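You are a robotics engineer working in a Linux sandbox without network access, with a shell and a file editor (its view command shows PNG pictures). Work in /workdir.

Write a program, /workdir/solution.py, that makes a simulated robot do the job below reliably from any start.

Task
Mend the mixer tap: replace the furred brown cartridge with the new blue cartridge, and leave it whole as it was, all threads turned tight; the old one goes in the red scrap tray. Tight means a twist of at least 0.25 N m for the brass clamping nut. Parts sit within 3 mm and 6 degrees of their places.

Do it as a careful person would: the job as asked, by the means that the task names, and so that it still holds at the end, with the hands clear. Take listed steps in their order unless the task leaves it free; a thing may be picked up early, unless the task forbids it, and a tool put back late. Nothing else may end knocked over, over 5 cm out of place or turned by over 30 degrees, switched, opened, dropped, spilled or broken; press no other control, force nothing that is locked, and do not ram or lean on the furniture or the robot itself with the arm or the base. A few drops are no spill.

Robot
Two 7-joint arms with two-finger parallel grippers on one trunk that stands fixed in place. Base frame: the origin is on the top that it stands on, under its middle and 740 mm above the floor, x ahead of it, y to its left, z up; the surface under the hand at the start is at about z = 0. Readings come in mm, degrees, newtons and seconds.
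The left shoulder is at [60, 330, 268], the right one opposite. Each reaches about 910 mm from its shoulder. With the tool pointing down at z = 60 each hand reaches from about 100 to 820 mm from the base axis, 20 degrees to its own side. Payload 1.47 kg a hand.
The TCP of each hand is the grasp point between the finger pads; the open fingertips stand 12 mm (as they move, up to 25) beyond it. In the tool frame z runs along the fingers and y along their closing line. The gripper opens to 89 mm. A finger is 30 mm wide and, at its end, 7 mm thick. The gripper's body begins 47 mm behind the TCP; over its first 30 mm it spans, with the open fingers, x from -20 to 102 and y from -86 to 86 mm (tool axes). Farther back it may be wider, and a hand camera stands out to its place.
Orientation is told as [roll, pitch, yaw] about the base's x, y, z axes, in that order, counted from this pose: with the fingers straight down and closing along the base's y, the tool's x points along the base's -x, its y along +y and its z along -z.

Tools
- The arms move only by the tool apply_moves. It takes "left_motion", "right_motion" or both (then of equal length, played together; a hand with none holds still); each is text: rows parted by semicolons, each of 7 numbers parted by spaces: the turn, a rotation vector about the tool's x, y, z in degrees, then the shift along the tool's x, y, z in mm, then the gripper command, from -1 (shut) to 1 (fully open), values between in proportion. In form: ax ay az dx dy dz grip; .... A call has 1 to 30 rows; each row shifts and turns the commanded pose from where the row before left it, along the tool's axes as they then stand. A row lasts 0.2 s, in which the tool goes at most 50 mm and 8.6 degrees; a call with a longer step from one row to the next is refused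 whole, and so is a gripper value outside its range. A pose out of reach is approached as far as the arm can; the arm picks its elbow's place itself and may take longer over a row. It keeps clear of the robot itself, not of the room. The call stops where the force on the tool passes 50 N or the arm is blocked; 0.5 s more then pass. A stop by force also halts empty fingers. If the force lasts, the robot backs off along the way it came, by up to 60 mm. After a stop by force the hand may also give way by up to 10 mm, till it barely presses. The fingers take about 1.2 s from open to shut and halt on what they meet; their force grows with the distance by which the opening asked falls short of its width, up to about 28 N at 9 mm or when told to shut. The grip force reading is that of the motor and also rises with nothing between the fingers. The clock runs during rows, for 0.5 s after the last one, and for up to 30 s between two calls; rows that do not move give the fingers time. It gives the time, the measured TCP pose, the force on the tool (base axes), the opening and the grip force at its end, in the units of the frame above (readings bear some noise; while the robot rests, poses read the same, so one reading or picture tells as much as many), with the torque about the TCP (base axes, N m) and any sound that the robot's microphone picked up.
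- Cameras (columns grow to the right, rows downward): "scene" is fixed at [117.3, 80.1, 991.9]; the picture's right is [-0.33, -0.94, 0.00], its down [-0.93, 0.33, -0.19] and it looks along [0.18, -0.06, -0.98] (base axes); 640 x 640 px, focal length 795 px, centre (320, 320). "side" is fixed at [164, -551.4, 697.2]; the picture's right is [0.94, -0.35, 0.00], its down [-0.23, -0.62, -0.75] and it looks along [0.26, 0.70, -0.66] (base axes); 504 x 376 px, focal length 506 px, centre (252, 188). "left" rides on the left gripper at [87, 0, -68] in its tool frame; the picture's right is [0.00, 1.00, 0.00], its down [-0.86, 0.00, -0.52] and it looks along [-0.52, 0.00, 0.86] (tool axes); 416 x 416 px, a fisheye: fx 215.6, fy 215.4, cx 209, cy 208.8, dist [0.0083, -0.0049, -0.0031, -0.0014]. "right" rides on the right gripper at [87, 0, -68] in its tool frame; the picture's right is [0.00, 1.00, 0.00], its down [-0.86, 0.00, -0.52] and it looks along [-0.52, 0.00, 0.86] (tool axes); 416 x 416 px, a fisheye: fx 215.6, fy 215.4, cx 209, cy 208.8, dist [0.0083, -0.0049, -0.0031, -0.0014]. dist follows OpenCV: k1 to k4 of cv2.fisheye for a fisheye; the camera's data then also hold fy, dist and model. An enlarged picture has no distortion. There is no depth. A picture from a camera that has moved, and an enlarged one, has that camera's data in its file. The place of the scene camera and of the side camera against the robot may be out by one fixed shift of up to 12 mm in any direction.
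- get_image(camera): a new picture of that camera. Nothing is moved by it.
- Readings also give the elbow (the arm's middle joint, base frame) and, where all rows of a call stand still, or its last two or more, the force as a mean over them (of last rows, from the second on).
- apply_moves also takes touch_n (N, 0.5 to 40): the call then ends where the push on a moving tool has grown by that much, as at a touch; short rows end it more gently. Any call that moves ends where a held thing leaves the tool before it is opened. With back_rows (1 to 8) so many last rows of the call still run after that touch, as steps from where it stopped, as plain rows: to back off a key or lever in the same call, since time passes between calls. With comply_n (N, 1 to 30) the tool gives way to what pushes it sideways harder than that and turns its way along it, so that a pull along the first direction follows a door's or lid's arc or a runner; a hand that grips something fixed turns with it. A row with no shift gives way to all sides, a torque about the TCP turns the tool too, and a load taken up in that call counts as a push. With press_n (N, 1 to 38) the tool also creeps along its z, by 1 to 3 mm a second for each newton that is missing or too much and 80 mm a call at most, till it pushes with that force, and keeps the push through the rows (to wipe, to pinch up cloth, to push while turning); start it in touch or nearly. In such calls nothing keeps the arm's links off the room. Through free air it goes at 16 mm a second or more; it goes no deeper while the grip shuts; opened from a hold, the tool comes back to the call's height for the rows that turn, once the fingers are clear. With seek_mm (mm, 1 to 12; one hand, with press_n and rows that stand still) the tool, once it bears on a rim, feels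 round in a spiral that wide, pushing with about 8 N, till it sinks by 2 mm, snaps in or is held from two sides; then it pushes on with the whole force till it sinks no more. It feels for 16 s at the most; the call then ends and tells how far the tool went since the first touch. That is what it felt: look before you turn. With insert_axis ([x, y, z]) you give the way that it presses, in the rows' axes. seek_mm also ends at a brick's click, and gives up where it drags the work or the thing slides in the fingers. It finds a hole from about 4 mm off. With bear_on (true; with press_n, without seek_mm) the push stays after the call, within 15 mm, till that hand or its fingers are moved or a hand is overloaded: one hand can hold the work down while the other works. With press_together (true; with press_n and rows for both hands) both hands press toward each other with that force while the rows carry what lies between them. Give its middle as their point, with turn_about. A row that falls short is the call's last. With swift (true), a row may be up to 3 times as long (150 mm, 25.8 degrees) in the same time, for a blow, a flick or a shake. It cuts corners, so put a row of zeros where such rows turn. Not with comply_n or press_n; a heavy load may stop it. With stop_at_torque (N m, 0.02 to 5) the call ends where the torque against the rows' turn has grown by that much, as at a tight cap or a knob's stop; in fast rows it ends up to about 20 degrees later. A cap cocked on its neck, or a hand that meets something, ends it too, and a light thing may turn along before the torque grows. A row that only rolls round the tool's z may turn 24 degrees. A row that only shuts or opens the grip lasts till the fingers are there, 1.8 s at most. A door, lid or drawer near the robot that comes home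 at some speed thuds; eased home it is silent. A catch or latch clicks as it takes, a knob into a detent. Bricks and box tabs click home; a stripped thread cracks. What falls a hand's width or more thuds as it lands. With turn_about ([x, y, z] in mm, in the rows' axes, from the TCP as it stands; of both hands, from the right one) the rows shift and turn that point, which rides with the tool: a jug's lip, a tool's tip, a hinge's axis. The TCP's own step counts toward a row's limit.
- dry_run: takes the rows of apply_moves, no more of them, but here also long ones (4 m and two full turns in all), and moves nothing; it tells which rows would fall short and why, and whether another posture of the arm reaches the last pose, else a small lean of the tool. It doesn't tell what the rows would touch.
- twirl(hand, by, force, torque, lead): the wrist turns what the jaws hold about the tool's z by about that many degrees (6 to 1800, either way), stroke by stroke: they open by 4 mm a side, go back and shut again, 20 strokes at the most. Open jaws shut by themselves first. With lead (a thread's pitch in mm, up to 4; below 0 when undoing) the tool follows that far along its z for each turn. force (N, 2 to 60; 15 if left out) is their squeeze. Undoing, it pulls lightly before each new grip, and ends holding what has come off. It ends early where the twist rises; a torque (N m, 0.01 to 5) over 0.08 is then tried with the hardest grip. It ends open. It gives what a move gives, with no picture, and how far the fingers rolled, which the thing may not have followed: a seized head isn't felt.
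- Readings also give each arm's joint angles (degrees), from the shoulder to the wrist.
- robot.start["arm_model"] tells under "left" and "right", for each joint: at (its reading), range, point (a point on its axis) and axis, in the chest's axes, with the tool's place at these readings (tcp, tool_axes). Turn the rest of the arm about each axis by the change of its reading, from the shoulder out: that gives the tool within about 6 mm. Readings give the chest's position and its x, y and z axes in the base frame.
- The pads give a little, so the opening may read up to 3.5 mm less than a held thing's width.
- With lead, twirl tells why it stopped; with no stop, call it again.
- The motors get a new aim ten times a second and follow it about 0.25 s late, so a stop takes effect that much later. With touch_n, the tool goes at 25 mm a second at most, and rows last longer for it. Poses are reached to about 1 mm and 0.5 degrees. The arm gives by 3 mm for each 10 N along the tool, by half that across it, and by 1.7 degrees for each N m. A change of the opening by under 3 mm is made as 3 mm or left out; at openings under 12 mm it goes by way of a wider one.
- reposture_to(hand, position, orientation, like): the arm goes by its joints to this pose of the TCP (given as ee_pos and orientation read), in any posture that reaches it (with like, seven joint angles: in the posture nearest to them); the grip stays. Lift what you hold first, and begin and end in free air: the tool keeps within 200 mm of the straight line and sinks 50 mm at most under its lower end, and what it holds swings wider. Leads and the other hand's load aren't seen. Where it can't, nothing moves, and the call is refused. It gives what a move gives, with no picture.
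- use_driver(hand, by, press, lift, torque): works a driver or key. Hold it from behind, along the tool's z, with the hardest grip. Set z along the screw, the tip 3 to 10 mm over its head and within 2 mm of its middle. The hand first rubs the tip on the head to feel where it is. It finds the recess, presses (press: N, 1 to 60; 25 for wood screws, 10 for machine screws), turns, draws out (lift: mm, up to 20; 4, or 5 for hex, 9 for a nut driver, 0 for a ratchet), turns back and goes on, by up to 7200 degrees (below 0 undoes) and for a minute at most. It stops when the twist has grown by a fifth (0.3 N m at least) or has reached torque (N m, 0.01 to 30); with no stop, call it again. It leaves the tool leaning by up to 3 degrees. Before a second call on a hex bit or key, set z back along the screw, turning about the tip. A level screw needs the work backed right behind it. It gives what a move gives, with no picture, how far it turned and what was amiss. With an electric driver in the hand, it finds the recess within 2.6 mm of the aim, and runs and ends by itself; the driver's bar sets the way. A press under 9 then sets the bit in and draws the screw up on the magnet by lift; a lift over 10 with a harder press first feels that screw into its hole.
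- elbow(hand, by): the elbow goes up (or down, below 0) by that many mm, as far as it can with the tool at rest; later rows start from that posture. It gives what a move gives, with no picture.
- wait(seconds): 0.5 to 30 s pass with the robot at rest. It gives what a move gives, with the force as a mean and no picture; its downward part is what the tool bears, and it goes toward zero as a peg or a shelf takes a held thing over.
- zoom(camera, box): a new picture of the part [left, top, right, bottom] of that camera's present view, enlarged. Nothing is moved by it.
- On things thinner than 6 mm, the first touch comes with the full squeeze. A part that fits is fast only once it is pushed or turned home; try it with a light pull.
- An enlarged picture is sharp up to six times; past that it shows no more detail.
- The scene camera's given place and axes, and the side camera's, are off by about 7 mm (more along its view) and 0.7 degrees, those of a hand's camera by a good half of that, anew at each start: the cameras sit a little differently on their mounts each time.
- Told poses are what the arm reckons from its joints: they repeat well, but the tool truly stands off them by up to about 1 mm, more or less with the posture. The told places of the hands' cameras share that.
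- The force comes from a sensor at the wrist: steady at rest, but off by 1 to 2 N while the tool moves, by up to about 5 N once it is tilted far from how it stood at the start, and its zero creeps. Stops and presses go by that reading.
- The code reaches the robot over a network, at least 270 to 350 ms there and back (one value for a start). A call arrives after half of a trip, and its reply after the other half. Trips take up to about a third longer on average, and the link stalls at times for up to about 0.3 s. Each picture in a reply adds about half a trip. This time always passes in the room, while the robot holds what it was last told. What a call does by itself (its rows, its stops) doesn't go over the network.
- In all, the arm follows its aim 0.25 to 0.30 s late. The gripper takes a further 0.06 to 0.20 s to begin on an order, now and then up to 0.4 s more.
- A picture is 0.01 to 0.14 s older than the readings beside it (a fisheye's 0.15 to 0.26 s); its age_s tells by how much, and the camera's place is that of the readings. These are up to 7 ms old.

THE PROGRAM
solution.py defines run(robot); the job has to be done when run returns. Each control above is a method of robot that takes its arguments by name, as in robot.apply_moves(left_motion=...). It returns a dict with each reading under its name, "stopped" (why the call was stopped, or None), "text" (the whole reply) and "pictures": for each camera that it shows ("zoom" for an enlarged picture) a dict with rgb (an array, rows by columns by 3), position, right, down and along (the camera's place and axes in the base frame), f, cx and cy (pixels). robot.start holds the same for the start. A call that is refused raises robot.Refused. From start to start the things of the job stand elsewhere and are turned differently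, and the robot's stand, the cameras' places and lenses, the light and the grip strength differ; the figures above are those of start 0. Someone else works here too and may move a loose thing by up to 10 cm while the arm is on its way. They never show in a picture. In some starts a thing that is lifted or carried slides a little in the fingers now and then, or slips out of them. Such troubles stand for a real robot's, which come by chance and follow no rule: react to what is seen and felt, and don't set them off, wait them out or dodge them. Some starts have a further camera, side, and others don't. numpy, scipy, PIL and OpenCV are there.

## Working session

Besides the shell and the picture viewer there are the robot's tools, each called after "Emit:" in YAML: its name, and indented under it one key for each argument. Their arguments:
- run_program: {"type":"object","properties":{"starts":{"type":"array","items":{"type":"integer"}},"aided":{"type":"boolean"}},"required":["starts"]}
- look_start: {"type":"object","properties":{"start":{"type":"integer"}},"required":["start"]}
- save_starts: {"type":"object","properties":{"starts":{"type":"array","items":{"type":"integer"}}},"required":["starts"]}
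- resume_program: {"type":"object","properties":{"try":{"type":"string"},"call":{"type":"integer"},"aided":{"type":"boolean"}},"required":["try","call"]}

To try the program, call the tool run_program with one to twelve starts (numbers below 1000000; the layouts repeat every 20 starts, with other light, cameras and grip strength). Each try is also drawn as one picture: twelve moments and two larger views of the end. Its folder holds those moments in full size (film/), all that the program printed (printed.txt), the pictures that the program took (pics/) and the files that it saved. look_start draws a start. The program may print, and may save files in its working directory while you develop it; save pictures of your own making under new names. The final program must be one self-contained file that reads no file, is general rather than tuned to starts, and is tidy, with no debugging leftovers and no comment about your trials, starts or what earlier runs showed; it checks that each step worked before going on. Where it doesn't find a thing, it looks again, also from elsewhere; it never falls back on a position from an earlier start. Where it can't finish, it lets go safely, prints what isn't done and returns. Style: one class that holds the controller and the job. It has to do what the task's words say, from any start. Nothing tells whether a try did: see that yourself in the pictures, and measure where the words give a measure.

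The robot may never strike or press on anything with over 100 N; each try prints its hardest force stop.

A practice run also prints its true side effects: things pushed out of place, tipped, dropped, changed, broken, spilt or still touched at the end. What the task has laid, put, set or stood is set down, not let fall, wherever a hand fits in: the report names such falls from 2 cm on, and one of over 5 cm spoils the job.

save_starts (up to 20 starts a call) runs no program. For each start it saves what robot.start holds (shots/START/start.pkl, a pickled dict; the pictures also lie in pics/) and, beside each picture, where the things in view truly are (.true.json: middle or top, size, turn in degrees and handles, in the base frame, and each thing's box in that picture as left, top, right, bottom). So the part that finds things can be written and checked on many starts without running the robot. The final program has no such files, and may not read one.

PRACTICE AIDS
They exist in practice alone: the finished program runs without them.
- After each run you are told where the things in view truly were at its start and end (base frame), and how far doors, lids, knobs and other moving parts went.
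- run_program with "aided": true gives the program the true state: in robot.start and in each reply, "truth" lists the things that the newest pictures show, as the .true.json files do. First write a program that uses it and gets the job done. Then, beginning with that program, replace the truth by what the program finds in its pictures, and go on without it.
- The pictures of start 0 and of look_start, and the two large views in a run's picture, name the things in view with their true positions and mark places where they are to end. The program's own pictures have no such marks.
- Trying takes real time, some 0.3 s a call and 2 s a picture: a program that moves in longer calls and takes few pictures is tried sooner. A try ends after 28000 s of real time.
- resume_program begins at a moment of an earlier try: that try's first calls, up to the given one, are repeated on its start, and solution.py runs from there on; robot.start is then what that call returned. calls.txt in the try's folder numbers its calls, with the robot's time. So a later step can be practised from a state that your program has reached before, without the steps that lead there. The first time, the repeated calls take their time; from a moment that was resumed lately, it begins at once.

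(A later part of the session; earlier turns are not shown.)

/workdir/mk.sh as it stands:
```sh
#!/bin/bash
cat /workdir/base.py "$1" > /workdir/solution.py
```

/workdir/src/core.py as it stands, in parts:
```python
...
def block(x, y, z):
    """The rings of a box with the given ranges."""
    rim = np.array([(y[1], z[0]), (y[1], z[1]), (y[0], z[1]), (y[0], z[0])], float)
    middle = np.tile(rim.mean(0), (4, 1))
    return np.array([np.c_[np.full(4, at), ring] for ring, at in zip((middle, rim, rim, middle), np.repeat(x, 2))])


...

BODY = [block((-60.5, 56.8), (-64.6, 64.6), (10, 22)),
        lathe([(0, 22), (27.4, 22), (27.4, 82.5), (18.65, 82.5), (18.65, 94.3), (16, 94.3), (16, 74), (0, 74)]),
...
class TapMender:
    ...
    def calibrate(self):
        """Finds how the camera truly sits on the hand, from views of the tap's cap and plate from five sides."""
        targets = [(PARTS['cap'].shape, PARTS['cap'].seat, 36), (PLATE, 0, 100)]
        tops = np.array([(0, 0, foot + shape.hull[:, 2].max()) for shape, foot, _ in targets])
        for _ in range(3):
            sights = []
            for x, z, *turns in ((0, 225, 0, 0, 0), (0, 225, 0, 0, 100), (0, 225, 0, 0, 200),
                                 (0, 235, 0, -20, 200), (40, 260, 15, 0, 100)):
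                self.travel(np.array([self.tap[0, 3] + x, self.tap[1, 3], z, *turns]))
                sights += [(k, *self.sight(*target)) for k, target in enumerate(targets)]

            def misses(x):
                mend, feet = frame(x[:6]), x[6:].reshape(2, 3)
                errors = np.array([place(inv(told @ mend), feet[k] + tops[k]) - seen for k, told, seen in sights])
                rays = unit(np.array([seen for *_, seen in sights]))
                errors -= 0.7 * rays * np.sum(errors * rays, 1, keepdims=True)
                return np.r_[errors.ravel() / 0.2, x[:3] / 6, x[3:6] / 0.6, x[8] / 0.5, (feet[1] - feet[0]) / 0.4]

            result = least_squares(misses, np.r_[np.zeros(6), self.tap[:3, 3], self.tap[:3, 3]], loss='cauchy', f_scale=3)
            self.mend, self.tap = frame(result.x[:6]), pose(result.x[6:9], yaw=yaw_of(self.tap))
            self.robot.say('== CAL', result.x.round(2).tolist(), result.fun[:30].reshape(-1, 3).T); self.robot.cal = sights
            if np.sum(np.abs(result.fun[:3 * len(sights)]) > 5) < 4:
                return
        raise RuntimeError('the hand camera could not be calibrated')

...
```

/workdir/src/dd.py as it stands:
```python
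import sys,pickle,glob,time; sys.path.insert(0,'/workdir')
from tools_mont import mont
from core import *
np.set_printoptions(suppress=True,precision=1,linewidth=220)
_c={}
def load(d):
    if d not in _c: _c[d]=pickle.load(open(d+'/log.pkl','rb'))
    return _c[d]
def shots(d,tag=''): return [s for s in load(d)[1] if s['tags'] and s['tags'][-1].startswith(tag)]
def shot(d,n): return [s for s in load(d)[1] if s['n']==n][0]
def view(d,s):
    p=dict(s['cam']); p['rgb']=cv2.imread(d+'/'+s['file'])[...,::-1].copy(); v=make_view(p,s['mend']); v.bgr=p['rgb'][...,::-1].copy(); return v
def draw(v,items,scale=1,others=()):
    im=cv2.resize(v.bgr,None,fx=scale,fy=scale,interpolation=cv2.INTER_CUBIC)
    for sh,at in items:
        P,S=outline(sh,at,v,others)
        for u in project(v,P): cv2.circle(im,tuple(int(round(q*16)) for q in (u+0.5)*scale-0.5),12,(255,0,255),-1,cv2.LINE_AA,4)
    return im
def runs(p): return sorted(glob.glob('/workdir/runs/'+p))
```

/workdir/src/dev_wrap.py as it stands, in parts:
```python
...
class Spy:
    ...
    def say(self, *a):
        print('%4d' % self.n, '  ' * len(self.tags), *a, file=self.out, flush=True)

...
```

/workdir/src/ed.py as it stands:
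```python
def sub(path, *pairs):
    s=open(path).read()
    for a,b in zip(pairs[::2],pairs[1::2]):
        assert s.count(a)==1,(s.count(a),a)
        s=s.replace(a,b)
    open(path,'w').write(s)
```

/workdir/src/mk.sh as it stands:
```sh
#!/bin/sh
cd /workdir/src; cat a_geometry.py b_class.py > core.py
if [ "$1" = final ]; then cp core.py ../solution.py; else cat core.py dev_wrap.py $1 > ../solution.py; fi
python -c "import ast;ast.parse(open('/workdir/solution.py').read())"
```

View /workdir/v/a.png

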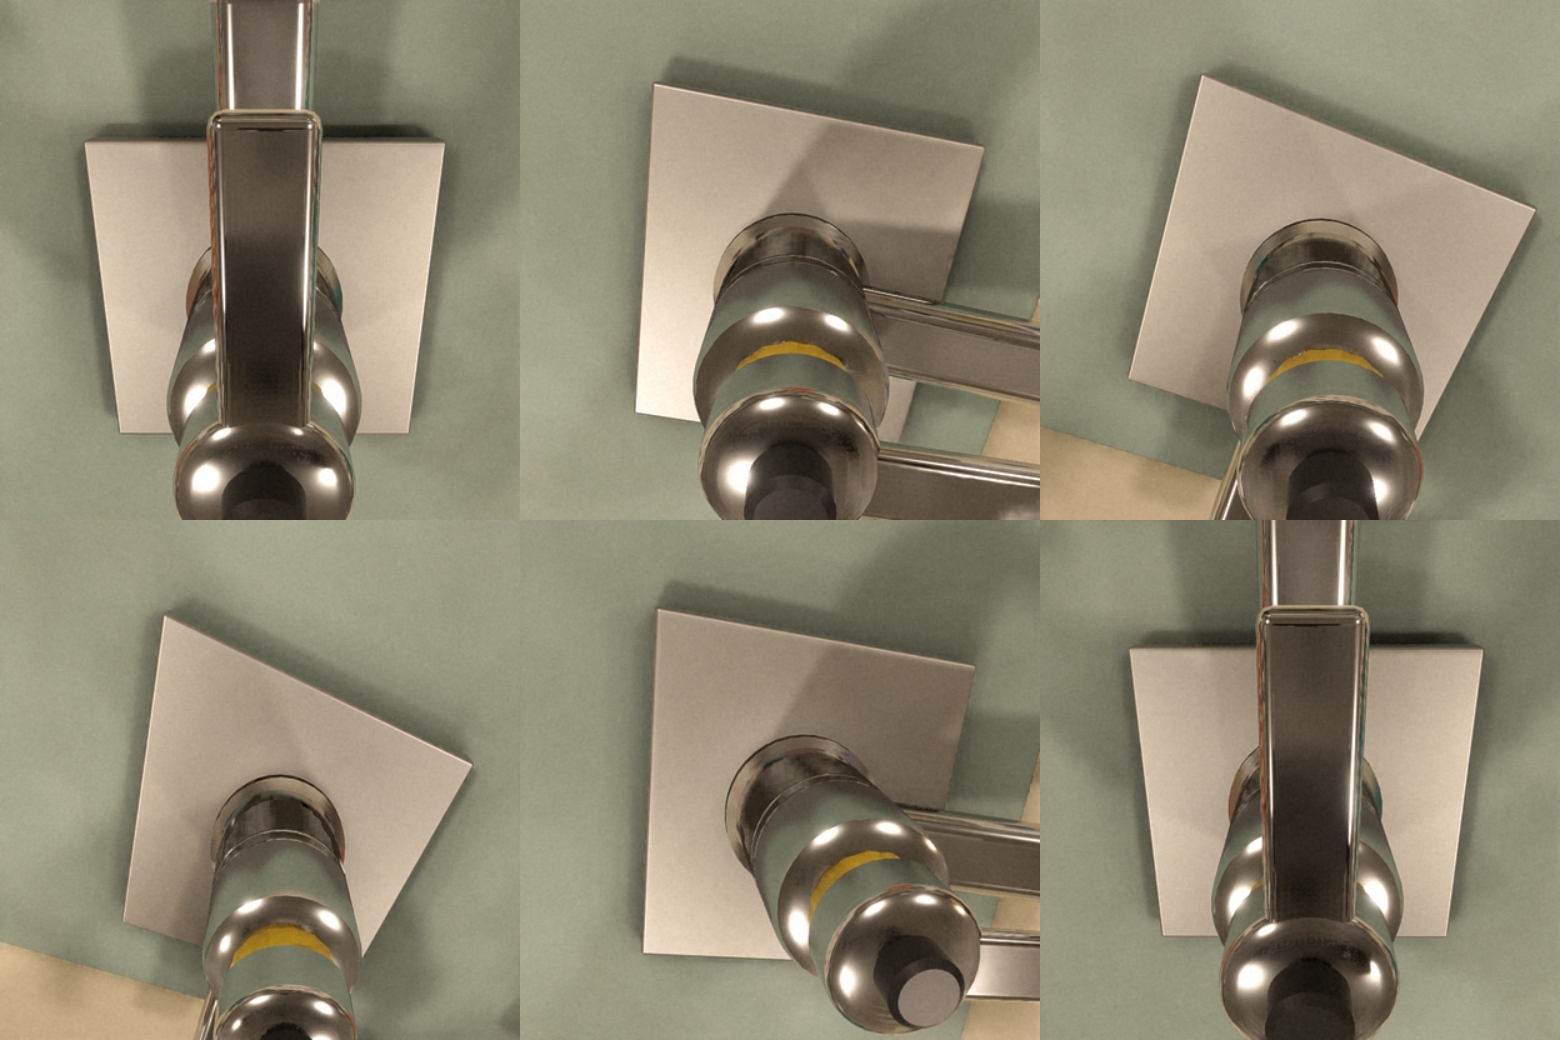

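```bash
cd /workdir/src; sed -i 's/for m in \[.*\]:$/for m in [(-59.6,59.6,64.6,10,22),(-59.5,59.5,64.5,10,23),(-59.6,59.6,64.8,10,22),(-59.7,59.7,64.7,10,22)]:/; s/Pool(6)/Pool(2)/' /tmp/cal3.py; OMP_NUM_THREADS=1 python /tmp/cal3.py
```

```text
(-59.6, 59.6, 64.6, 10, 22) [-0.18  0.04  0.44] [0.24 0.32 0.41] [0.77 0.25 0.94 0.03] [0. 0. 0. 0. 0. 0. 0. 0. 0. 0. 3. 0.]
(-59.5, 59.5, 64.5, 10, 23) [-0.17  0.06 -0.28] [0.23 0.28 0.39] [ 0.77  0.    0.79 -0.03] [0. 0. 0. 0. 0. 0. 0. 0. 0. 0. 0. 0.]
(-59.6, 59.6, 64.8, 10, 22) [-0.21  0.08  0.03] [0.19 0.25 0.46] [0.78 0.   0.8  0.09] [0. 0. 0. 0. 0. 0. 0. 0. 0. 0. 0. 0.]
(-59.7, 59.7, 64.7, 10, 22) [-0.27 -0.05  0.02] [0.22 0.3  0.43] [0.77 0.   0.84 0.13] [0. 0. 0. 0. 0. 0. 0. 0. 0. 0. 0. 0.]
```

```bash
cd /workdir/src; python - <<'E'
from ed import sub
sub('a_geometry.py', "block((-60.5, 56.8), (-64.6, 64.6), (10, 22))", "block((-59.6, 59.6), (-64.8, 64.8), (10, 22))")
sub('b_class.py', """            result = least_squares(misses, np.r_[np.zeros(6), self.tap[:3, 3], self.tap[:3, 3]], loss='cauchy', f_scale=3)
""", """            guess = np.r_[np.zeros(6), self.tap[:3, 3], self.tap[:3, 3]]
            result = least_squares(misses, guess, loss='cauchy', f_scale=3)
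""", """            self.robot.say('== CAL', result.x.round(2).tolist(), result.fun[:30].reshape(-1, 3).T); self.robot.cal = sights
""", "")
E
./mk.sh; awk 'length>120{print FILENAME": "FNR}' core.py; grep -n "robot.say" core.py; python -m pyflakes core.py 2>&1 | head
```

```text
python3.13: No module named pyflakes
```

Emit:
run_program:
  starts: [20,21,22,23,24,29,38,39,46,47,50,51]
  aided: true

```text
start 20: the program ran to its end; ended at 720 s after 426 calls; force stops 0; side effects: none; picture: runs/023_start20/film.png
truly, at the start (base frame, mm): new blue cartridge middle [232.0, -4.0, 49.0], turned 58.0 degrees; yellow limit ring middle [305.0, 135.0, 129.0], turned -90.0 degrees; chrome dome cover middle [305.0, 135.0, 102.0], turned -90.0 degrees; chrome tap lever middle [276.0, 135.0, 152.0], turned -90.0 degrees; black lever cap middle [305.0, 135.0, 169.0], turned -90.0 degrees; red scrap tray top [231.0, -95.0, 14.0], turned 168.0 degrees; tap body middle [281.0, 135.0, 52.0], turned -90.0 degrees; tap service board middle [340.0, 135.0, 5.0], turned -90.0 degrees; tap leaflet middle [605.0, 80.0, 133.0], turned -87.0 degrees; red scrap tray middle [231.0, -95.0, 25.0], turned 168.0 degrees; orange towel middle [342.0, -319.0, 23.0], its own corners [[318.0, -363.0, 3.0], [451.0, -435.0, 11.0], [455.0, -369.0, 25.0], [205.0, -308.0, 3.0]], 26% lying open; teal work t-shirt middle [361.0, 594.0, 46.0], its own corners (two of the hem, then the upper outer ends) [[404.0, 692.0, 2.0], [385.0, 660.0, 1.0], [321.0, 691.0, 31.0], [335.0, 690.0, 4.0]], the middle of its top edge [339.0, 535.0, 79.0], 12% lying open
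truly, at the end (base frame, mm): new blue cartridge middle [303.0, 134.0, 113.0], turned -90.0 degrees; yellow limit ring middle [304.0, 135.0, 129.0], turned -90.0 degrees; chrome dome cover middle [305.0, 135.0, 102.0], turned -89.0 degrees; chrome tap lever middle [277.0, 135.0, 152.0], turned -91.0 degrees; black lever cap middle [305.0, 135.0, 169.0], turned -86.0 degrees; furred brown cartridge middle [232.0, -94.0, 53.0], turned -75.0 degrees; red scrap tray top [231.0, -95.0, 14.0], turned 168.0 degrees; red scrap tray middle [231.0, -95.0, 25.0], turned 168.0 degrees; tap body middle [282.0, 135.0, 52.0], turned -90.0 degrees; orange towel middle [342.0, -319.0, 23.0], its own corners [[318.0, -363.0, 3.0], [451.0, -435.0, 11.0], [455.0, -369.0, 25.0], [205.0, -308.0, 3.0]], 26% lying open; tap service board middle [340.0, 135.0, 5.0], turned -90.0 degrees
The tap is mended and the old cartridge is in the tray.

start 21: the program ran to its end; ended at 730 s after 418 calls; force stops 0; side effects: none; picture: runs/023_start21/film.png
truly, at the start (base frame, mm): new blue cartridge middle [317.0, 5.0, 49.0], turned -132.0 degrees; yellow limit ring middle [305.0, 135.0, 129.0], turned -90.0 degrees; chrome dome cover middle [305.0, 135.0, 102.0], turned -90.0 degrees; chrome tap lever middle [276.0, 135.0, 152.0], turned -90.0 degrees; black lever cap middle [305.0, 135.0, 169.0], turned -90.0 degrees; red scrap tray top [330.0, -127.0, 14.0], turned -90.0 degrees; red scrap tray middle [330.0, -127.0, 25.0], turned -90.0 degrees; tap body middle [281.0, 135.0, 52.0], turned -90.0 degrees; tap service board middle [340.0, 135.0, 5.0], turned -90.0 degrees; tap leaflet middle [615.0, 181.0, 133.0], turned -90.0 degrees; orange towel middle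 [342.0, -320.0, 23.0], its own corners [[318.0, -364.0, 3.0], [451.0, -435.0, 11.0], [455.0, -369.0, 25.0], [205.0, -308.0, 3.0]], 26% lying open
truly, at the end (base frame, mm): new blue cartridge middle [304.0, 135.0, 113.0], turned -90.0 degrees; yellow limit ring middle [305.0, 135.0, 129.0], turned -99.0 degrees; chrome dome cover middle [305.0, 135.0, 102.0], turned -99.0 degrees; chrome tap lever middle [277.0, 136.0, 152.0], turned -91.0 degrees; black lever cap middle [305.0, 135.0, 169.0], turned -92.0 degrees; furred brown cartridge middle [333.0, -125.0, 53.0], turned 149.0 degrees; red scrap tray top [330.0, -127.0, 14.0], turned -90.0 degrees; red scrap tray middle [330.0, -127.0, 25.0], turned -90.0 degrees; orange towel middle [342.0, -320.0, 23.0], its own corners [[318.0, -364.0, 3.0], [451.0, -435.0, 11.0], [455.0, -369.0, 25.0], [205.0, -308.0, 3.0]], 26% lying open; tap body middle [282.0, 135.0, 52.0], turned -90.0 degrees; tap service board middle [340.0, 135.0, 5.0], turned -90.0 degrees
Trying again: the arm fell short.
The tap is mended and the old cartridge is in the tray.

start 22: the program ran to its end; ended at 735 s after 440 calls; force stops 0; side effects: none; picture: runs/023_start22/film.png
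truly, at the start (base frame, mm): new blue cartridge middle [308.0, 26.0, 49.0], turned 30.0 degrees; yellow limit ring middle [305.0, 185.0, 129.0], turned -90.0 degrees; chrome dome cover middle [305.0, 185.0, 102.0], turned -90.0 degrees; chrome tap lever middle [276.0, 185.0, 152.0], turned -90.0 degrees; black lever cap middle [305.0, 185.0, 169.0], turned -90.0 degrees; red scrap tray top [181.0, -19.0, 12.0], turned -62.0 degrees; tap leaflet middle [598.0, 186.0, 133.0], turned -90.0 degrees; tap body middle [281.0, 185.0, 52.0], turned -90.0 degrees; tap service board middle [340.0, 185.0, 5.0], turned -90.0 degrees; teal work t-shirt middle [361.0, 644.0, 46.0], its own corners (two of the hem, then the upper outer ends) [[404.0, 742.0, 2.0], [385.0, 710.0, 1.0], [321.0, 740.0, 31.0], [336.0, 740.0, 4.0]], the middle of its top edge [339.0, 585.0, 79.0], 12% lying open; red scrap tray middle [179.0, -19.0, 23.0], turned -62.0 degrees; orange towel middle [342.0, -270.0, 23.0], its own corners [[318.0, -314.0, 3.0], [451.0, -385.0, 11.0], [455.0, -319.0, 25.0], [205.0, -258.0, 3.0]], 26% lying open
truly, at the end (base frame, mm): new blue cartridge middle [303.0, 185.0, 113.0], turned -91.0 degrees; yellow limit ring middle [304.0, 184.0, 129.0], turned -90.0 degrees; chrome dome cover middle [305.0, 185.0, 102.0], turned -91.0 degrees; chrome tap lever middle [276.0, 183.0, 152.0], turned -86.0 degrees; black lever cap middle [304.0, 185.0, 169.0], turned -90.0 degrees; furred brown cartridge middle [172.0, -17.0, 50.0], turned -82.0 degrees; red scrap tray top [179.0, -19.0, 12.0], turned -63.0 degrees; red scrap tray middle [178.0, -19.0, 23.0], turned -63.0 degrees; tap body middle [281.0, 185.0, 52.0], turned -90.0 degrees; tap service board middle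 [340.0, 185.0, 5.0], turned -90.0 degrees; orange towel middle [342.0, -270.0, 23.0], its own corners [[318.0, -314.0, 3.0], [451.0, -385.0, 11.0], [455.0, -319.0, 25.0], [205.0, -258.0, 3.0]], 26% lying open
The tap is mended and the old cartridge is in the tray.

start 23: the program ran to its end; ended at 719 s after 404 calls; force stops 0; side effects: none; picture: runs/023_start23/film.png
truly, at the start (base frame, mm): new blue cartridge middle [245.0, -106.0, 49.0], turned 60.0 degrees; yellow limit ring middle [255.0, 85.0, 129.0], turned -90.0 degrees; chrome dome cover middle [255.0, 85.0, 102.0], turned -90.0 degrees; chrome tap lever middle [226.0, 85.0, 152.0], turned -90.0 degrees; black lever cap middle [255.0, 85.0, 169.0], turned -90.0 degrees; red scrap tray top [121.0, -68.0, 11.0], turned 75.0 degrees; tap leaflet middle [549.0, 64.0, 133.0], turned -92.0 degrees; tap body middle [231.0, 85.0, 52.0], turned -90.0 degrees; orange towel middle [292.0, -369.0, 23.0], its own corners [[268.0, -413.0, 3.0], [401.0, -485.0, 11.0], [405.0, -419.0, 25.0], [155.0, -358.0, 3.0]], 26% lying open; tap service board middle [290.0, 85.0, 5.0], turned -90.0 degrees; red scrap tray middle [119.0, -68.0, 22.0], turned 75.0 degrees; teal work t-shirt middle [311.0, 544.0, 46.0], its own corners (two of the hem, then the upper outer ends) [[354.0, 642.0, 2.0], [335.0, 610.0, 1.0], [271.0, 641.0, 31.0], [285.0, 640.0, 4.0]], the middle of its top edge [289.0, 485.0, 79.0], 12% lying open
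truly, at the end (base frame, mm): new blue cartridge middle [253.0, 85.0, 113.0], turned -90.0 degrees; yellow limit ring middle [255.0, 84.0, 129.0], turned -90.0 degrees; chrome dome cover middle [255.0, 85.0, 102.0], turned -91.0 degrees; chrome tap lever middle [226.0, 85.0, 152.0], turned -90.0 degrees; black lever cap middle [255.0, 85.0, 169.0], turned -92.0 degrees; furred brown cartridge middle [112.0, -66.0, 49.0], turned -78.0 degrees; red scrap tray top [120.0, -68.0, 11.0], turned 75.0 degrees; red scrap tray middle [119.0, -68.0, 21.0], turned 75.0 degrees; tap body middle [232.0, 85.0, 52.0], turned -90.0 degrees; tap service board middle [290.0, 85.0, 5.0], turned -90.0 degrees; orange towel middle [292.0, -369.0, 23.0], its own corners [[268.0, -413.0, 3.0], [401.0, -485.0, 11.0], [405.0, -419.0, 25.0], [155.0, -358.0, 3.0]], 26% lying open
The tap is mended and the old cartridge is in the tray.

start 24: the program ran to its end; ended at 729 s after 417 calls; force stops 0; side effects: none; picture: runs/023_start24/film.png
truly, at the start (base frame, mm): new blue cartridge middle [182.0, 6.0, 39.0], turned -13.0 degrees; yellow limit ring middle [305.0, 135.0, 129.0], turned -90.0 degrees; chrome dome cover middle [305.0, 135.0, 102.0], turned -90.0 degrees; chrome tap lever middle [276.0, 135.0, 152.0], turned -90.0 degrees; black lever cap middle [305.0, 135.0, 169.0], turned -90.0 degrees; red scrap tray top [312.0, -99.0, 14.0], turned 180.0 degrees; tap body middle [281.0, 135.0, 52.0], turned -90.0 degrees; red scrap tray middle [312.0, -99.0, 25.0], turned 180.0 degrees; tap service board middle [340.0, 135.0, 5.0], turned -90.0 degrees; tap leaflet middle [609.0, 151.0, 133.0], turned -92.0 degrees; teal work t-shirt middle [361.0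, 594.0, 46.0], its own corners (two of the hem, then the upper outer ends) [[404.0, 692.0, 2.0], [385.0, 660.0, 1.0], [321.0, 690.0, 31.0], [336.0, 690.0, 4.0]], the middle of its top edge [339.0, 535.0, 79.0], 12% lying open; orange towel middle [342.0, -320.0, 23.0], its own corners [[318.0, -364.0, 3.0], [451.0, -435.0, 11.0], [455.0, -369.0, 25.0], [205.0, -308.0, 3.0]], 26% lying open
truly, at the end (base frame, mm): new blue cartridge middle [304.0, 134.0, 113.0], turned -91.0 degrees; yellow limit ring middle [305.0, 135.0, 129.0], turned -91.0 degrees; chrome dome cover middle [305.0, 135.0, 102.0], turned -91.0 degrees; chrome tap lever middle [276.0, 135.0, 152.0], turned -92.0 degrees; black lever cap middle [305.0, 135.0, 169.0], turned -95.0 degrees; furred brown cartridge middle [312.0, -100.0, 53.0], turned -82.0 degrees; red scrap tray top [312.0, -99.0, 14.0], turned 180.0 degrees; red scrap tray middle [312.0, -99.0, 25.0], turned 180.0 degrees; tap body middle [281.0, 135.0, 52.0], turned -91.0 degrees; orange towel middle [342.0, -320.0, 23.0], its own corners [[318.0, -364.0, 3.0], [451.0, -435.0, 11.0], [455.0, -369.0, 25.0], [205.0, -308.0, 3.0]], 26% lying open; tap service board middle [340.0, 135.0, 5.0], turned -90.0 degrees; tap leaflet middle [609.0, 151.0, 133.0], turned -92.0 degrees
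The tap is mended and the old cartridge is in the tray.

start 29: the program ran to its end; ended at 789 s after 424 calls; force stops 0; side effects: none; picture: runs/023_start29/film.png
truly, at the start (base frame, mm): new blue cartridge middle [202.0, -35.0, 49.0], turned 48.0 degrees; yellow limit ring middle [305.0, 135.0, 129.0], turned -90.0 degrees; chrome dome cover middle [305.0, 135.0, 102.0], turned -90.0 degrees; chrome tap lever middle [276.0, 135.0, 152.0], turned -90.0 degrees; black lever cap middle [305.0, 135.0, 169.0], turned -90.0 degrees; red scrap tray top [330.0, -127.0, 14.0], turned -90.0 degrees; red scrap tray middle [330.0, -127.0, 25.0], turned -90.0 degrees; tap body middle [281.0, 135.0, 52.0], turned -90.0 degrees; orange towel middle [342.0, -319.0, 23.0], its own corners [[318.0, -363.0, 3.0], [451.0, -435.0, 11.0], [455.0, -369.0, 25.0], [205.0, -308.0, 3.0]], 26% lying open; tap leaflet middle [597.0, 104.0, 133.0], turned -91.0 degrees; tap service board middle [340.0, 135.0, 5.0], turned -90.0 degrees
truly, at the end (base frame, mm): new blue cartridge middle [303.0, 134.0, 113.0], turned -92.0 degrees; yellow limit ring middle [304.0, 134.0, 129.0], turned -91.0 degrees; chrome dome cover middle [305.0, 134.0, 102.0], turned -87.0 degrees; chrome tap lever middle [276.0, 135.0, 152.0], turned -91.0 degrees; black lever cap middle [305.0, 134.0, 169.0], turned -158.0 degrees; furred brown cartridge middle [331.0, -126.0, 53.0], turned -76.0 degrees; red scrap tray top [330.0, -127.0, 14.0], turned -90.0 degrees; red scrap tray middle [330.0, -127.0, 25.0], turned -90.0 degrees; orange towel middle [342.0, -319.0, 23.0], its own corners [[318.0, -363.0, 3.0], [451.0, -435.0, 11.0], [455.0, -369.0, 25.0], [205.0, -308.0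, 3.0]], 26% lying open; tap body middle [281.0, 134.0, 52.0], turned -90.0 degrees; tap service board middle [340.0, 135.0, 5.0], turned -90.0 degrees; tap leaflet middle [597.0, 104.0, 133.0], turned -91.0 degrees
Trying again: the fingers missed the lever cap.
The tap is mended and the old cartridge is in the tray.

start 38: the program ran to its end; ended at 704 s after 393 calls; force stops 0; side effects: none; picture: runs/023_start38/film.png
truly, at the start (base frame, mm): new blue cartridge middle [241.0, -113.0, 49.0], turned 75.0 degrees; yellow limit ring middle [305.0, 135.0, 129.0], turned -90.0 degrees; chrome dome cover middle [305.0, 135.0, 102.0], turned -90.0 degrees; chrome tap lever middle [276.0, 135.0, 152.0], turned -90.0 degrees; black lever cap middle [305.0, 135.0, 169.0], turned -90.0 degrees; red scrap tray top [330.0, -127.0, 14.0], turned -90.0 degrees; red scrap tray middle [330.0, -127.0, 25.0], turned -90.0 degrees; tap body middle [281.0, 135.0, 52.0], turned -90.0 degrees; tap leaflet middle [605.0, 79.0, 133.0], turned -92.0 degrees; orange towel middle [342.0, -320.0, 23.0], its own corners [[318.0, -364.0, 3.0], [451.0, -435.0, 11.0], [455.0, -369.0, 25.0], [205.0, -308.0, 3.0]], 26% lying open; tap service board middle [340.0, 135.0, 5.0], turned -90.0 degrees
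truly, at the end (base frame, mm): new blue cartridge middle [303.0, 134.0, 113.0], turned -90.0 degrees; yellow limit ring middle [303.0, 133.0, 129.0], turned -90.0 degrees; chrome dome cover middle [305.0, 134.0, 102.0], turned -103.0 degrees; chrome tap lever middle [276.0, 135.0, 152.0], turned -91.0 degrees; black lever cap middle [305.0, 134.0, 169.0], turned -88.0 degrees; furred brown cartridge middle [330.0, -126.0, 53.0], turned -75.0 degrees; red scrap tray top [330.0, -127.0, 14.0], turned -90.0 degrees; red scrap tray middle [330.0, -127.0, 25.0], turned -90.0 degrees; orange towel middle [342.0, -320.0, 23.0], its own corners [[318.0, -364.0, 3.0], [451.0, -435.0, 11.0], [455.0, -369.0, 25.0], [205.0, -308.0, 3.0]], 26% lying open; tap body middle [281.0, 134.0, 52.0], turned -90.0 degrees; tap service board middle [340.0, 135.0, 5.0], turned -90.0 degrees; tap leaflet middle [605.0, 79.0, 133.0], turned -92.0 degrees
The tap is mended and the old cartridge is in the tray.

start 39: the program ran to its end; ended at 846 s after 480 calls; force stops 0; side effects: none; picture: runs/023_start39/film.png
truly, at the start (base frame, mm): new blue cartridge middle [132.0, 31.0, 16.0], turned 90.0 degrees; yellow limit ring middle [305.0, 135.0, 129.0], turned -90.0 degrees; chrome dome cover middle [305.0, 135.0, 102.0], turned -90.0 degrees; chrome tap lever middle [276.0, 135.0, 152.0], turned -90.0 degrees; black lever cap middle [305.0, 135.0, 169.0], turned -90.0 degrees; red scrap tray top [326.0, -91.0, 14.0], turned -105.0 degrees; red scrap tray middle [326.0, -91.0, 25.0], turned -105.0 degrees; tap body middle [281.0, 135.0, 52.0], turned -90.0 degrees; tap leaflet middle [608.0, 218.0, 133.0], turned -93.0 degrees; tap service board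 middle [340.0, 135.0, 5.0], turned -90.0 degrees; teal work t-shirt middle [361.0, 594.0, 46.0], its own corners (two of the hem, then the upper outer ends) [[404.0, 692.0, 2.0], [385.0, 660.0, 1.0], [321.0, 690.0, 31.0], [336.0, 690.0, 4.0]], the middle of its top edge [339.0, 535.0, 79.0], 12% lying open; orange towel middle [342.0, -320.0, 23.0], its own corners [[318.0, -364.0, 3.0], [451.0, -435.0, 11.0], [455.0, -369.0, 25.0], [205.0, -308.0, 3.0]], 26% lying open
truly, at the end (base frame, mm): new blue cartridge middle [303.0, 134.0, 113.0], turned -90.0 degrees; yellow limit ring middle [305.0, 134.0, 129.0], turned -90.0 degrees; chrome dome cover middle [305.0, 134.0, 102.0], turned -89.0 degrees; chrome tap lever middle [277.0, 134.0, 152.0], turned -89.0 degrees; black lever cap middle [305.0, 134.0, 169.0], turned -85.0 degrees; furred brown cartridge middle [326.0, -90.0, 53.0], turned -75.0 degrees; red scrap tray top [326.0, -91.0, 14.0], turned -105.0 degrees; red scrap tray middle [326.0, -91.0, 25.0], turned -105.0 degrees; tap body middle [282.0, 135.0, 52.0], turned -90.0 degrees; orange towel middle [342.0, -320.0, 23.0], its own corners [[318.0, -364.0, 3.0], [451.0, -435.0, 11.0], [455.0, -369.0, 25.0], [205.0, -308.0, 3.0]], 26% lying open; tap service board middle [340.0, 135.0, 5.0], turned -90.0 degrees
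The tap is mended and the old cartridge is in the tray.

start 46: the program ran to its end; ended at 670 s after 394 calls; force stops 0; side effects: none; picture: runs/023_start46/film.png
truly, at the start (base frame, mm): new blue cartridge middle [204.0, 34.0, 49.0], turned -83.0 degrees; yellow limit ring middle [305.0, 135.0, 129.0], turned -90.0 degrees; chrome dome cover middle [305.0, 135.0, 102.0], turned -90.0 degrees; chrome tap lever middle [276.0, 135.0, 152.0], turned -90.0 degrees; black lever cap middle [305.0, 135.0, 169.0], turned -90.0 degrees; red scrap tray top [330.0, -127.0, 14.0], turned -90.0 degrees; tap body middle [281.0, 135.0, 52.0], turned -90.0 degrees; tap service board middle [340.0, 135.0, 5.0], turned -90.0 degrees; red scrap tray middle [330.0, -127.0, 25.0], turned -90.0 degrees; tap leaflet middle [607.0, 130.0, 133.0], turned -93.0 degrees; teal work t-shirt middle [361.0, 594.0, 46.0], its own corners (two of the hem, then the upper outer ends) [[404.0, 692.0, 2.0], [385.0, 660.0, 1.0], [321.0, 690.0, 31.0], [336.0, 690.0, 4.0]], the middle of its top edge [339.0, 535.0, 79.0], 12% lying open
truly, at the end (base frame, mm): new blue cartridge middle [303.0, 134.0, 113.0], turned -90.0 degrees; yellow limit ring middle [305.0, 135.0, 129.0], turned -90.0 degrees; chrome dome cover middle [305.0, 135.0, 102.0], turned -91.0 degrees; chrome tap lever middle [277.0, 135.0, 152.0], turned -92.0 degrees; black lever cap middle [305.0, 135.0, 169.0], turned -89.0 degrees; furred brown cartridge middle [331.0, -126.0, 53.0], turned -75.0 degrees; red scrap tray top [330.0, -127.0, 14.0], turned -90.0 degrees; red scrap tray middle [330.0, -127.0, 25.0], turned -90.0 degrees; orange towel middle [342.0, -320.0, 23.0], its own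 corners [[318.0, -364.0, 3.0], [451.0, -435.0, 11.0], [455.0, -369.0, 25.0], [205.0, -308.0, 3.0]], 26% lying open; tap body middle [282.0, 135.0, 52.0], turned -90.0 degrees; tap service board middle [340.0, 135.0, 5.0], turned -90.0 degrees; tap leaflet middle [607.0, 130.0, 133.0], turned -93.0 degrees
The tap is mended and the old cartridge is in the tray.

start 47: the program ran to its end; ended at 699 s after 407 calls; force stops 0; side effects: none; picture: runs/023_start47/film.png
truly, at the start (base frame, mm): new blue cartridge middle [278.0, -66.0, 49.0], turned -102.0 degrees; yellow limit ring middle [255.0, 85.0, 129.0], turned -90.0 degrees; chrome dome cover middle [255.0, 85.0, 102.0], turned -90.0 degrees; chrome tap lever middle [226.0, 85.0, 152.0], turned -90.0 degrees; black lever cap middle [255.0, 85.0, 169.0], turned -90.0 degrees; red scrap tray top [174.0, -88.0, 14.0], turned -33.0 degrees; red scrap tray middle [174.0, -88.0, 25.0], turned -33.0 degrees; tap body middle [231.0, 85.0, 52.0], turned -90.0 degrees; tap leaflet middle [562.0, 137.0, 133.0], turned -91.0 degrees; tap service board middle [290.0, 85.0, 5.0], turned -90.0 degrees; orange towel middle [292.0, -369.0, 23.0], its own corners [[268.0, -413.0, 3.0], [401.0, -485.0, 11.0], [405.0, -419.0, 25.0], [155.0, -358.0, 3.0]], 26% lying open
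truly, at the end (base frame, mm): new blue cartridge middle [253.0, 85.0, 113.0], turned -90.0 degrees; yellow limit ring middle [254.0, 85.0, 129.0], turned -98.0 degrees; chrome dome cover middle [255.0, 85.0, 102.0], turned -88.0 degrees; chrome tap lever middle [226.0, 85.0, 153.0], turned -89.0 degrees; black lever cap middle [255.0, 85.0, 169.0], turned -88.0 degrees; furred brown cartridge middle [174.0, -88.0, 53.0], turned -61.0 degrees; red scrap tray top [174.0, -88.0, 14.0], turned -33.0 degrees; red scrap tray middle [174.0, -88.0, 25.0], turned -33.0 degrees; tap body middle [232.0, 85.0, 52.0], turned -90.0 degrees; tap service board middle [290.0, 85.0, 5.0], turned -90.0 degrees; orange towel middle [292.0, -369.0, 23.0], its own corners [[268.0, -413.0, 3.0], [401.0, -485.0, 11.0], [405.0, -419.0, 25.0], [155.0, -358.0, 3.0]], 26% lying open
The tap is mended and the old cartridge is in the tray.

start 50: the program ran to its end; ended at 662 s after 380 calls; force stops 0; side effects: none; picture: runs/023_start50/film.png
truly, at the start (base frame, mm): new blue cartridge middle [292.0, 13.0, 49.0], turned 122.0 degrees; yellow limit ring middle [305.0, 135.0, 129.0], turned -90.0 degrees; chrome dome cover middle [305.0, 135.0, 102.0], turned -90.0 degrees; chrome tap lever middle [276.0, 135.0, 152.0], turned -90.0 degrees; black lever cap middle [305.0, 135.0, 169.0], turned -90.0 degrees; red scrap tray top [330.0, -127.0, 14.0], turned -90.0 degrees; red scrap tray middle [330.0, -127.0, 25.0], turned -90.0 degrees; tap leaflet middle [603.0, 108.0, 133.0], turned -90.0 degrees; tap body middle [281.0, 135.0, 52.0], turned -90.0 degrees; tap service board middle [340.0, 135.0, 5.0], turned -90.0 degrees; orange towel middle [342.0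, -319.0, 23.0], its own corners [[318.0, -363.0, 3.0], [451.0, -435.0, 11.0], [455.0, -369.0, 25.0], [205.0, -308.0, 3.0]], 26% lying open
truly, at the end (base frame, mm): new blue cartridge middle [303.0, 135.0, 113.0], turned -90.0 degrees; yellow limit ring middle [305.0, 134.0, 129.0], turned -89.0 degrees; chrome dome cover middle [305.0, 135.0, 102.0], turned -88.0 degrees; chrome tap lever middle [277.0, 135.0, 152.0], turned -91.0 degrees; black lever cap middle [305.0, 135.0, 169.0], turned -90.0 degrees; furred brown cartridge middle [331.0, -127.0, 53.0], turned -76.0 degrees; red scrap tray top [330.0, -127.0, 14.0], turned -90.0 degrees; red scrap tray middle [330.0, -127.0, 25.0], turned -90.0 degrees; orange towel middle [342.0, -319.0, 23.0], its own corners [[318.0, -363.0, 3.0], [451.0, -435.0, 11.0], [455.0, -369.0, 25.0], [205.0, -308.0, 3.0]], 26% lying open; tap body middle [282.0, 135.0, 52.0], turned -90.0 degrees; tap service board middle [340.0, 135.0, 5.0], turned -90.0 degrees; tap leaflet middle [603.0, 108.0, 133.0], turned -90.0 degrees
The tap is mended and the old cartridge is in the tray.

start 51: the program ran to its end; ended at 793 s after 443 calls; force stops 0; side effects: none; picture: runs/023_start51/film.png
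truly, at the start (base frame, mm): new blue cartridge middle [258.0, 25.0, 49.0], turned -117.0 degrees; yellow limit ring middle [305.0, 135.0, 129.0], turned -90.0 degrees; chrome dome cover middle [305.0, 135.0, 102.0], turned -90.0 degrees; chrome tap lever middle [276.0, 135.0, 152.0], turned -90.0 degrees; black lever cap middle [305.0, 135.0, 169.0], turned -90.0 degrees; red scrap tray top [330.0, -127.0, 14.0], turned -90.0 degrees; red scrap tray middle [330.0, -127.0, 25.0], turned -90.0 degrees; tap leaflet middle [600.0, 165.0, 133.0], turned -90.0 degrees; tap body middle [281.0, 135.0, 52.0], turned -90.0 degrees; tap service board middle [340.0, 135.0, 5.0], turned -90.0 degrees; orange towel middle [342.0, -320.0, 23.0], its own corners [[318.0, -364.0, 3.0], [451.0, -435.0, 11.0], [455.0, -369.0, 25.0], [205.0, -308.0, 3.0]], 26% lying open
truly, at the end (base frame, mm): new blue cartridge middle [303.0, 135.0, 113.0], turned -91.0 degrees; yellow limit ring middle [304.0, 134.0, 129.0], turned -90.0 degrees; chrome dome cover middle [305.0, 135.0, 102.0], turned -89.0 degrees; chrome tap lever middle [277.0, 135.0, 152.0], turned -91.0 degrees; black lever cap middle [305.0, 135.0, 169.0], turned -68.0 degrees; furred brown cartridge middle [330.0, -126.0, 53.0], turned -75.0 degrees; red scrap tray top [330.0, -127.0, 14.0], turned -90.0 degrees; red scrap tray middle [330.0, -127.0, 25.0], turned -90.0 degrees; orange towel middle [342.0, -320.0, 23.0], its own corners [[318.0, -364.0, 3.0], [451.0, -435.0, 11.0], [455.0, -369.0, 25.0], [205.0, -308.0, 3.0]], 26% lying open; tap body middle [282.0, 135.0, 52.0], turned -90.0 degrees; tap service board middle [340.0, 135.0, 5.0], turned -90.0 degrees; tap leaflet middle [600.0, 165.0, 133.0],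 turned -90.0 degrees
Trying again: the lever slipped out of the fingers.
The tap is mended and the old cartridge is in the tray.
```

```bash
cd /workdir; echo 21; grep -n -B12 -A8 '!!' runs/023_start21/log.txt | cut -c1-230 | head -60; echo 29;  grep -n -B10 -A12 '!!' runs/023_start29/log.txt | cut -c1-230 | head -50
```

```text
21
76- 161      find_tray old (array([ 332., -126.,   10.]), 90, [330.0, -127.0, 25.0], -90.0) (0.1s)
77- 161      set_down old t 275.2
78- 162        landing old [ 333.6 -125.6   81.7    0.    -0.    15. ] (0.0s)
79- 164        measure_grasp old True w 0.70 rel [  1.7   0.1 -70.4] tilt 2.4 yaw 179 at [ 335.5 -125.1  145.7] tilt 2 | ERR [ 3.5  0.9 -2.3] yaw -0 truetilt 0 age 0 (0.4s)
80- 181        landing old [ 333.4 -123.4   84.2   -0.    -2.4  240. ] (0.2s)
81- 184      . {'touch_n': 3} [333.4, -123.5, 82.8] [0.1, -2.4, -120.2] F [-0.2, 1.2, -0.3] Tz 0.0 gap 20.7 the force on the tool changed by as much 
82- 191      find_tray  (array([ 331., -125.,   10.]), 90, [330.0, -127.0, 25.0], -90.0) (0.1s)
83- 197      examine old spot [ 332.1 -126.1] w 0.77 at [ 332.9 -124.5   53. ] tilt 0 | ERR [-0.1  0.5  0. ] yaw 0 truetilt 0 age 0 (2.9s)
84- 197    put_on new t 311.9
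85- 203      examine new spot [317.1   5.2] w 0.79 at [317.    5.2  49. ] tilt 0 | ERR [0.  0.2 0. ] yaw -0 truetilt 0 age 0 (2.9s)
86- 204      choose_grip new plain True width 21 stance [318.3   4.1  77.7   0.    0.  317.9] (0.0s)
87- 205    . {} [318.4, 4.2, 117.1] [-0.1, 0.2, -57.1] F [-0.1, 1.0, -0.9] Tz -0.01 gap 36.6  ['left hand out of reach, approached as far as the arm can: row 13 (row 13: joint 7 at its end (1 is at the shoulder); short by 2.0 mm a
88: 205    !! put_on new LookupError('the arm fell short')
89- 205    get_ready  t 328.8
90- 207    put_on new t 339.1
91- 215      examine new spot [317.    5.2] w 0.79 at [317.4   5.3  49. ] tilt 0 | ERR [0.4 0.3 0. ] yaw -0 truetilt 0 age 0 (2.9s)
92- 216      choose_grip new plain True width 21 stance [318.6   4.2  77.7   0.    0.  317.8] (0.0s)
93- 218    . {'touch_n': 5} [317.7, 4.3, 78.3] [0.1, 0.1, -42.4] F [0.0, 0.7, -0.8] Tz -0.01 gap 36.6  
94- 220      enter new t 367.6
95- 224        measure_grasp new True w 0.74 rel [  1.8   0.2 -67.1] tilt 0.4 yaw -179 at [305.6 135.8 173.4] tilt 1 | ERR [0.6 0.8 0.4] yaw 0 truetilt 1 age 0 (0.4s)
96- 225        measure_tap new w 0.67 [304.8 135.4   0.1] yaw -179.6 | true [282.0, 135.0, 52.0] -90.0 (0.2s)
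29
159- 362      . {'press_n': 7, 'comply_n': 2} [303.5, 134.7, 175.3] [0.3, -1.3, -0.3] F [0.3, -1.1, -0.9] Tz 0.0 gap 41.6  
160- 363      . {'touch_n': 4} [303.8, 134.2, 167.4] [0.4, -1.3, -0.3] F [0.7, -0.6, 0.7] Tz 0.01 gap 41.6 the force on the tool changed by as much 
161- 364    . {'press_n': 28} [305.8, 134.2, 160.8] [0.1, -1.2, -0.5] F [-4.4, 5.9, 22.6] Tz 0.03 gap 41.6  ['heard: snap']
162- 369          measure_tap  w 0.77 [304.7 133.1   0.3] yaw -179.9 | true [281.0, 134.0, 52.0] -90.0 (0.2s)
163- 369        find_on_tap lever w 0.65 rel [ -0.4  -0.4 136.3] at [277.2 134.1 152.4] tilt 0 | ERR [ 1.2 -0.9  0.4] yaw -0 truetilt 0 age 0 (0.6s)
164- 369      misfit lever -0.7 true [137.0, 168.0] (0.6s)
165- 369    put_on cap t 690.1
166- 376      examine cap spot [304.3   1.1] w 0.82 at [304.4   0.8  17. ] tilt 0 | ERR [ 0.4 -1.2  0. ] yaw 0 truetilt 0 age 0 (1.1s)
167- 377      choose_grip cap plain True width 19 stance [304.4   0.8  38.2   0.    0.   -3.1] (0.0s)
168- 380    . {'touch_n': 5} [304.4, 1.1, 38.3] [0.2, 0.1, -3.2] F [0.4, -0.8, -0.1] Tz 0.01 gap 34.3  
169: 383    !! put_on cap LookupError('the fingers missed the lever cap')
170- 383    get_ready  t 713.3
171- 385    put_on cap t 718.7
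172- 393      examine cap spot [304.4   0.8] w 0.75 at [331.8  45.4  17. ] tilt 0 | ERR [-0.2 -0.6  0. ] yaw 0 truetilt 0 age 0 (1.6s)
173- 394      choose_grip cap plain True width 19 stance [331.8  45.4  38.2   0.    0.   84.5] (0.0s)
174- 397    . {'touch_n': 5} [331.2, 46.1, 37.8] [-0.1, 0.1, 84.8] F [0.4, -0.7, -0.2] Tz 0.0 gap 35.3  
175- 399      enter cap t 741.8
176- 402        measure_grasp cap True w 0.67 rel [  0.4  -0.2 -26.7] tilt 1.1 yaw 90 at [304.7 132.3 216.6] tilt 1 | ERR [-0.3 -0.7  0.6] yaw 0 truetilt 2 age 0 (0.2s)
177- 403        measure_tap cap w 0.59 [304.7 133.1   0.3] yaw -179.9 | true [281.0, 134.0, 52.0] -90.0 (0.4s)
178- 406      . {'touch_n': 4} [304.5, 134.1, 190.4] [-1.0, -0.2, 0.1] F [0.4, -0.3, 1.0] Tz -0.01 gap 18.9 the force on the tool changed by as much 
179- 407    . {'press_n': 18} [304.8, 134.4, 189.1] [-0.9, -0.2, 0.2] F [-4.6, 7.6, 16.4] Tz -0.02 gap 18.9  ['heard: snap']
180- 412          measure_tap  w 0.63 [304.4 133.    0.3] yaw -179.7 | true [281.0, 134.0, 52.0] -90.0 (0.4s)
181- 412        find_on_tap cap w 0.72 rel [ -0.7  -0.6 161.2] at [305.2 133.6 168.5] tilt 0 | ERR [ 0.2 -0.4 -0.5] yaw 0 truetilt 0 age 0 (0.5s)
```

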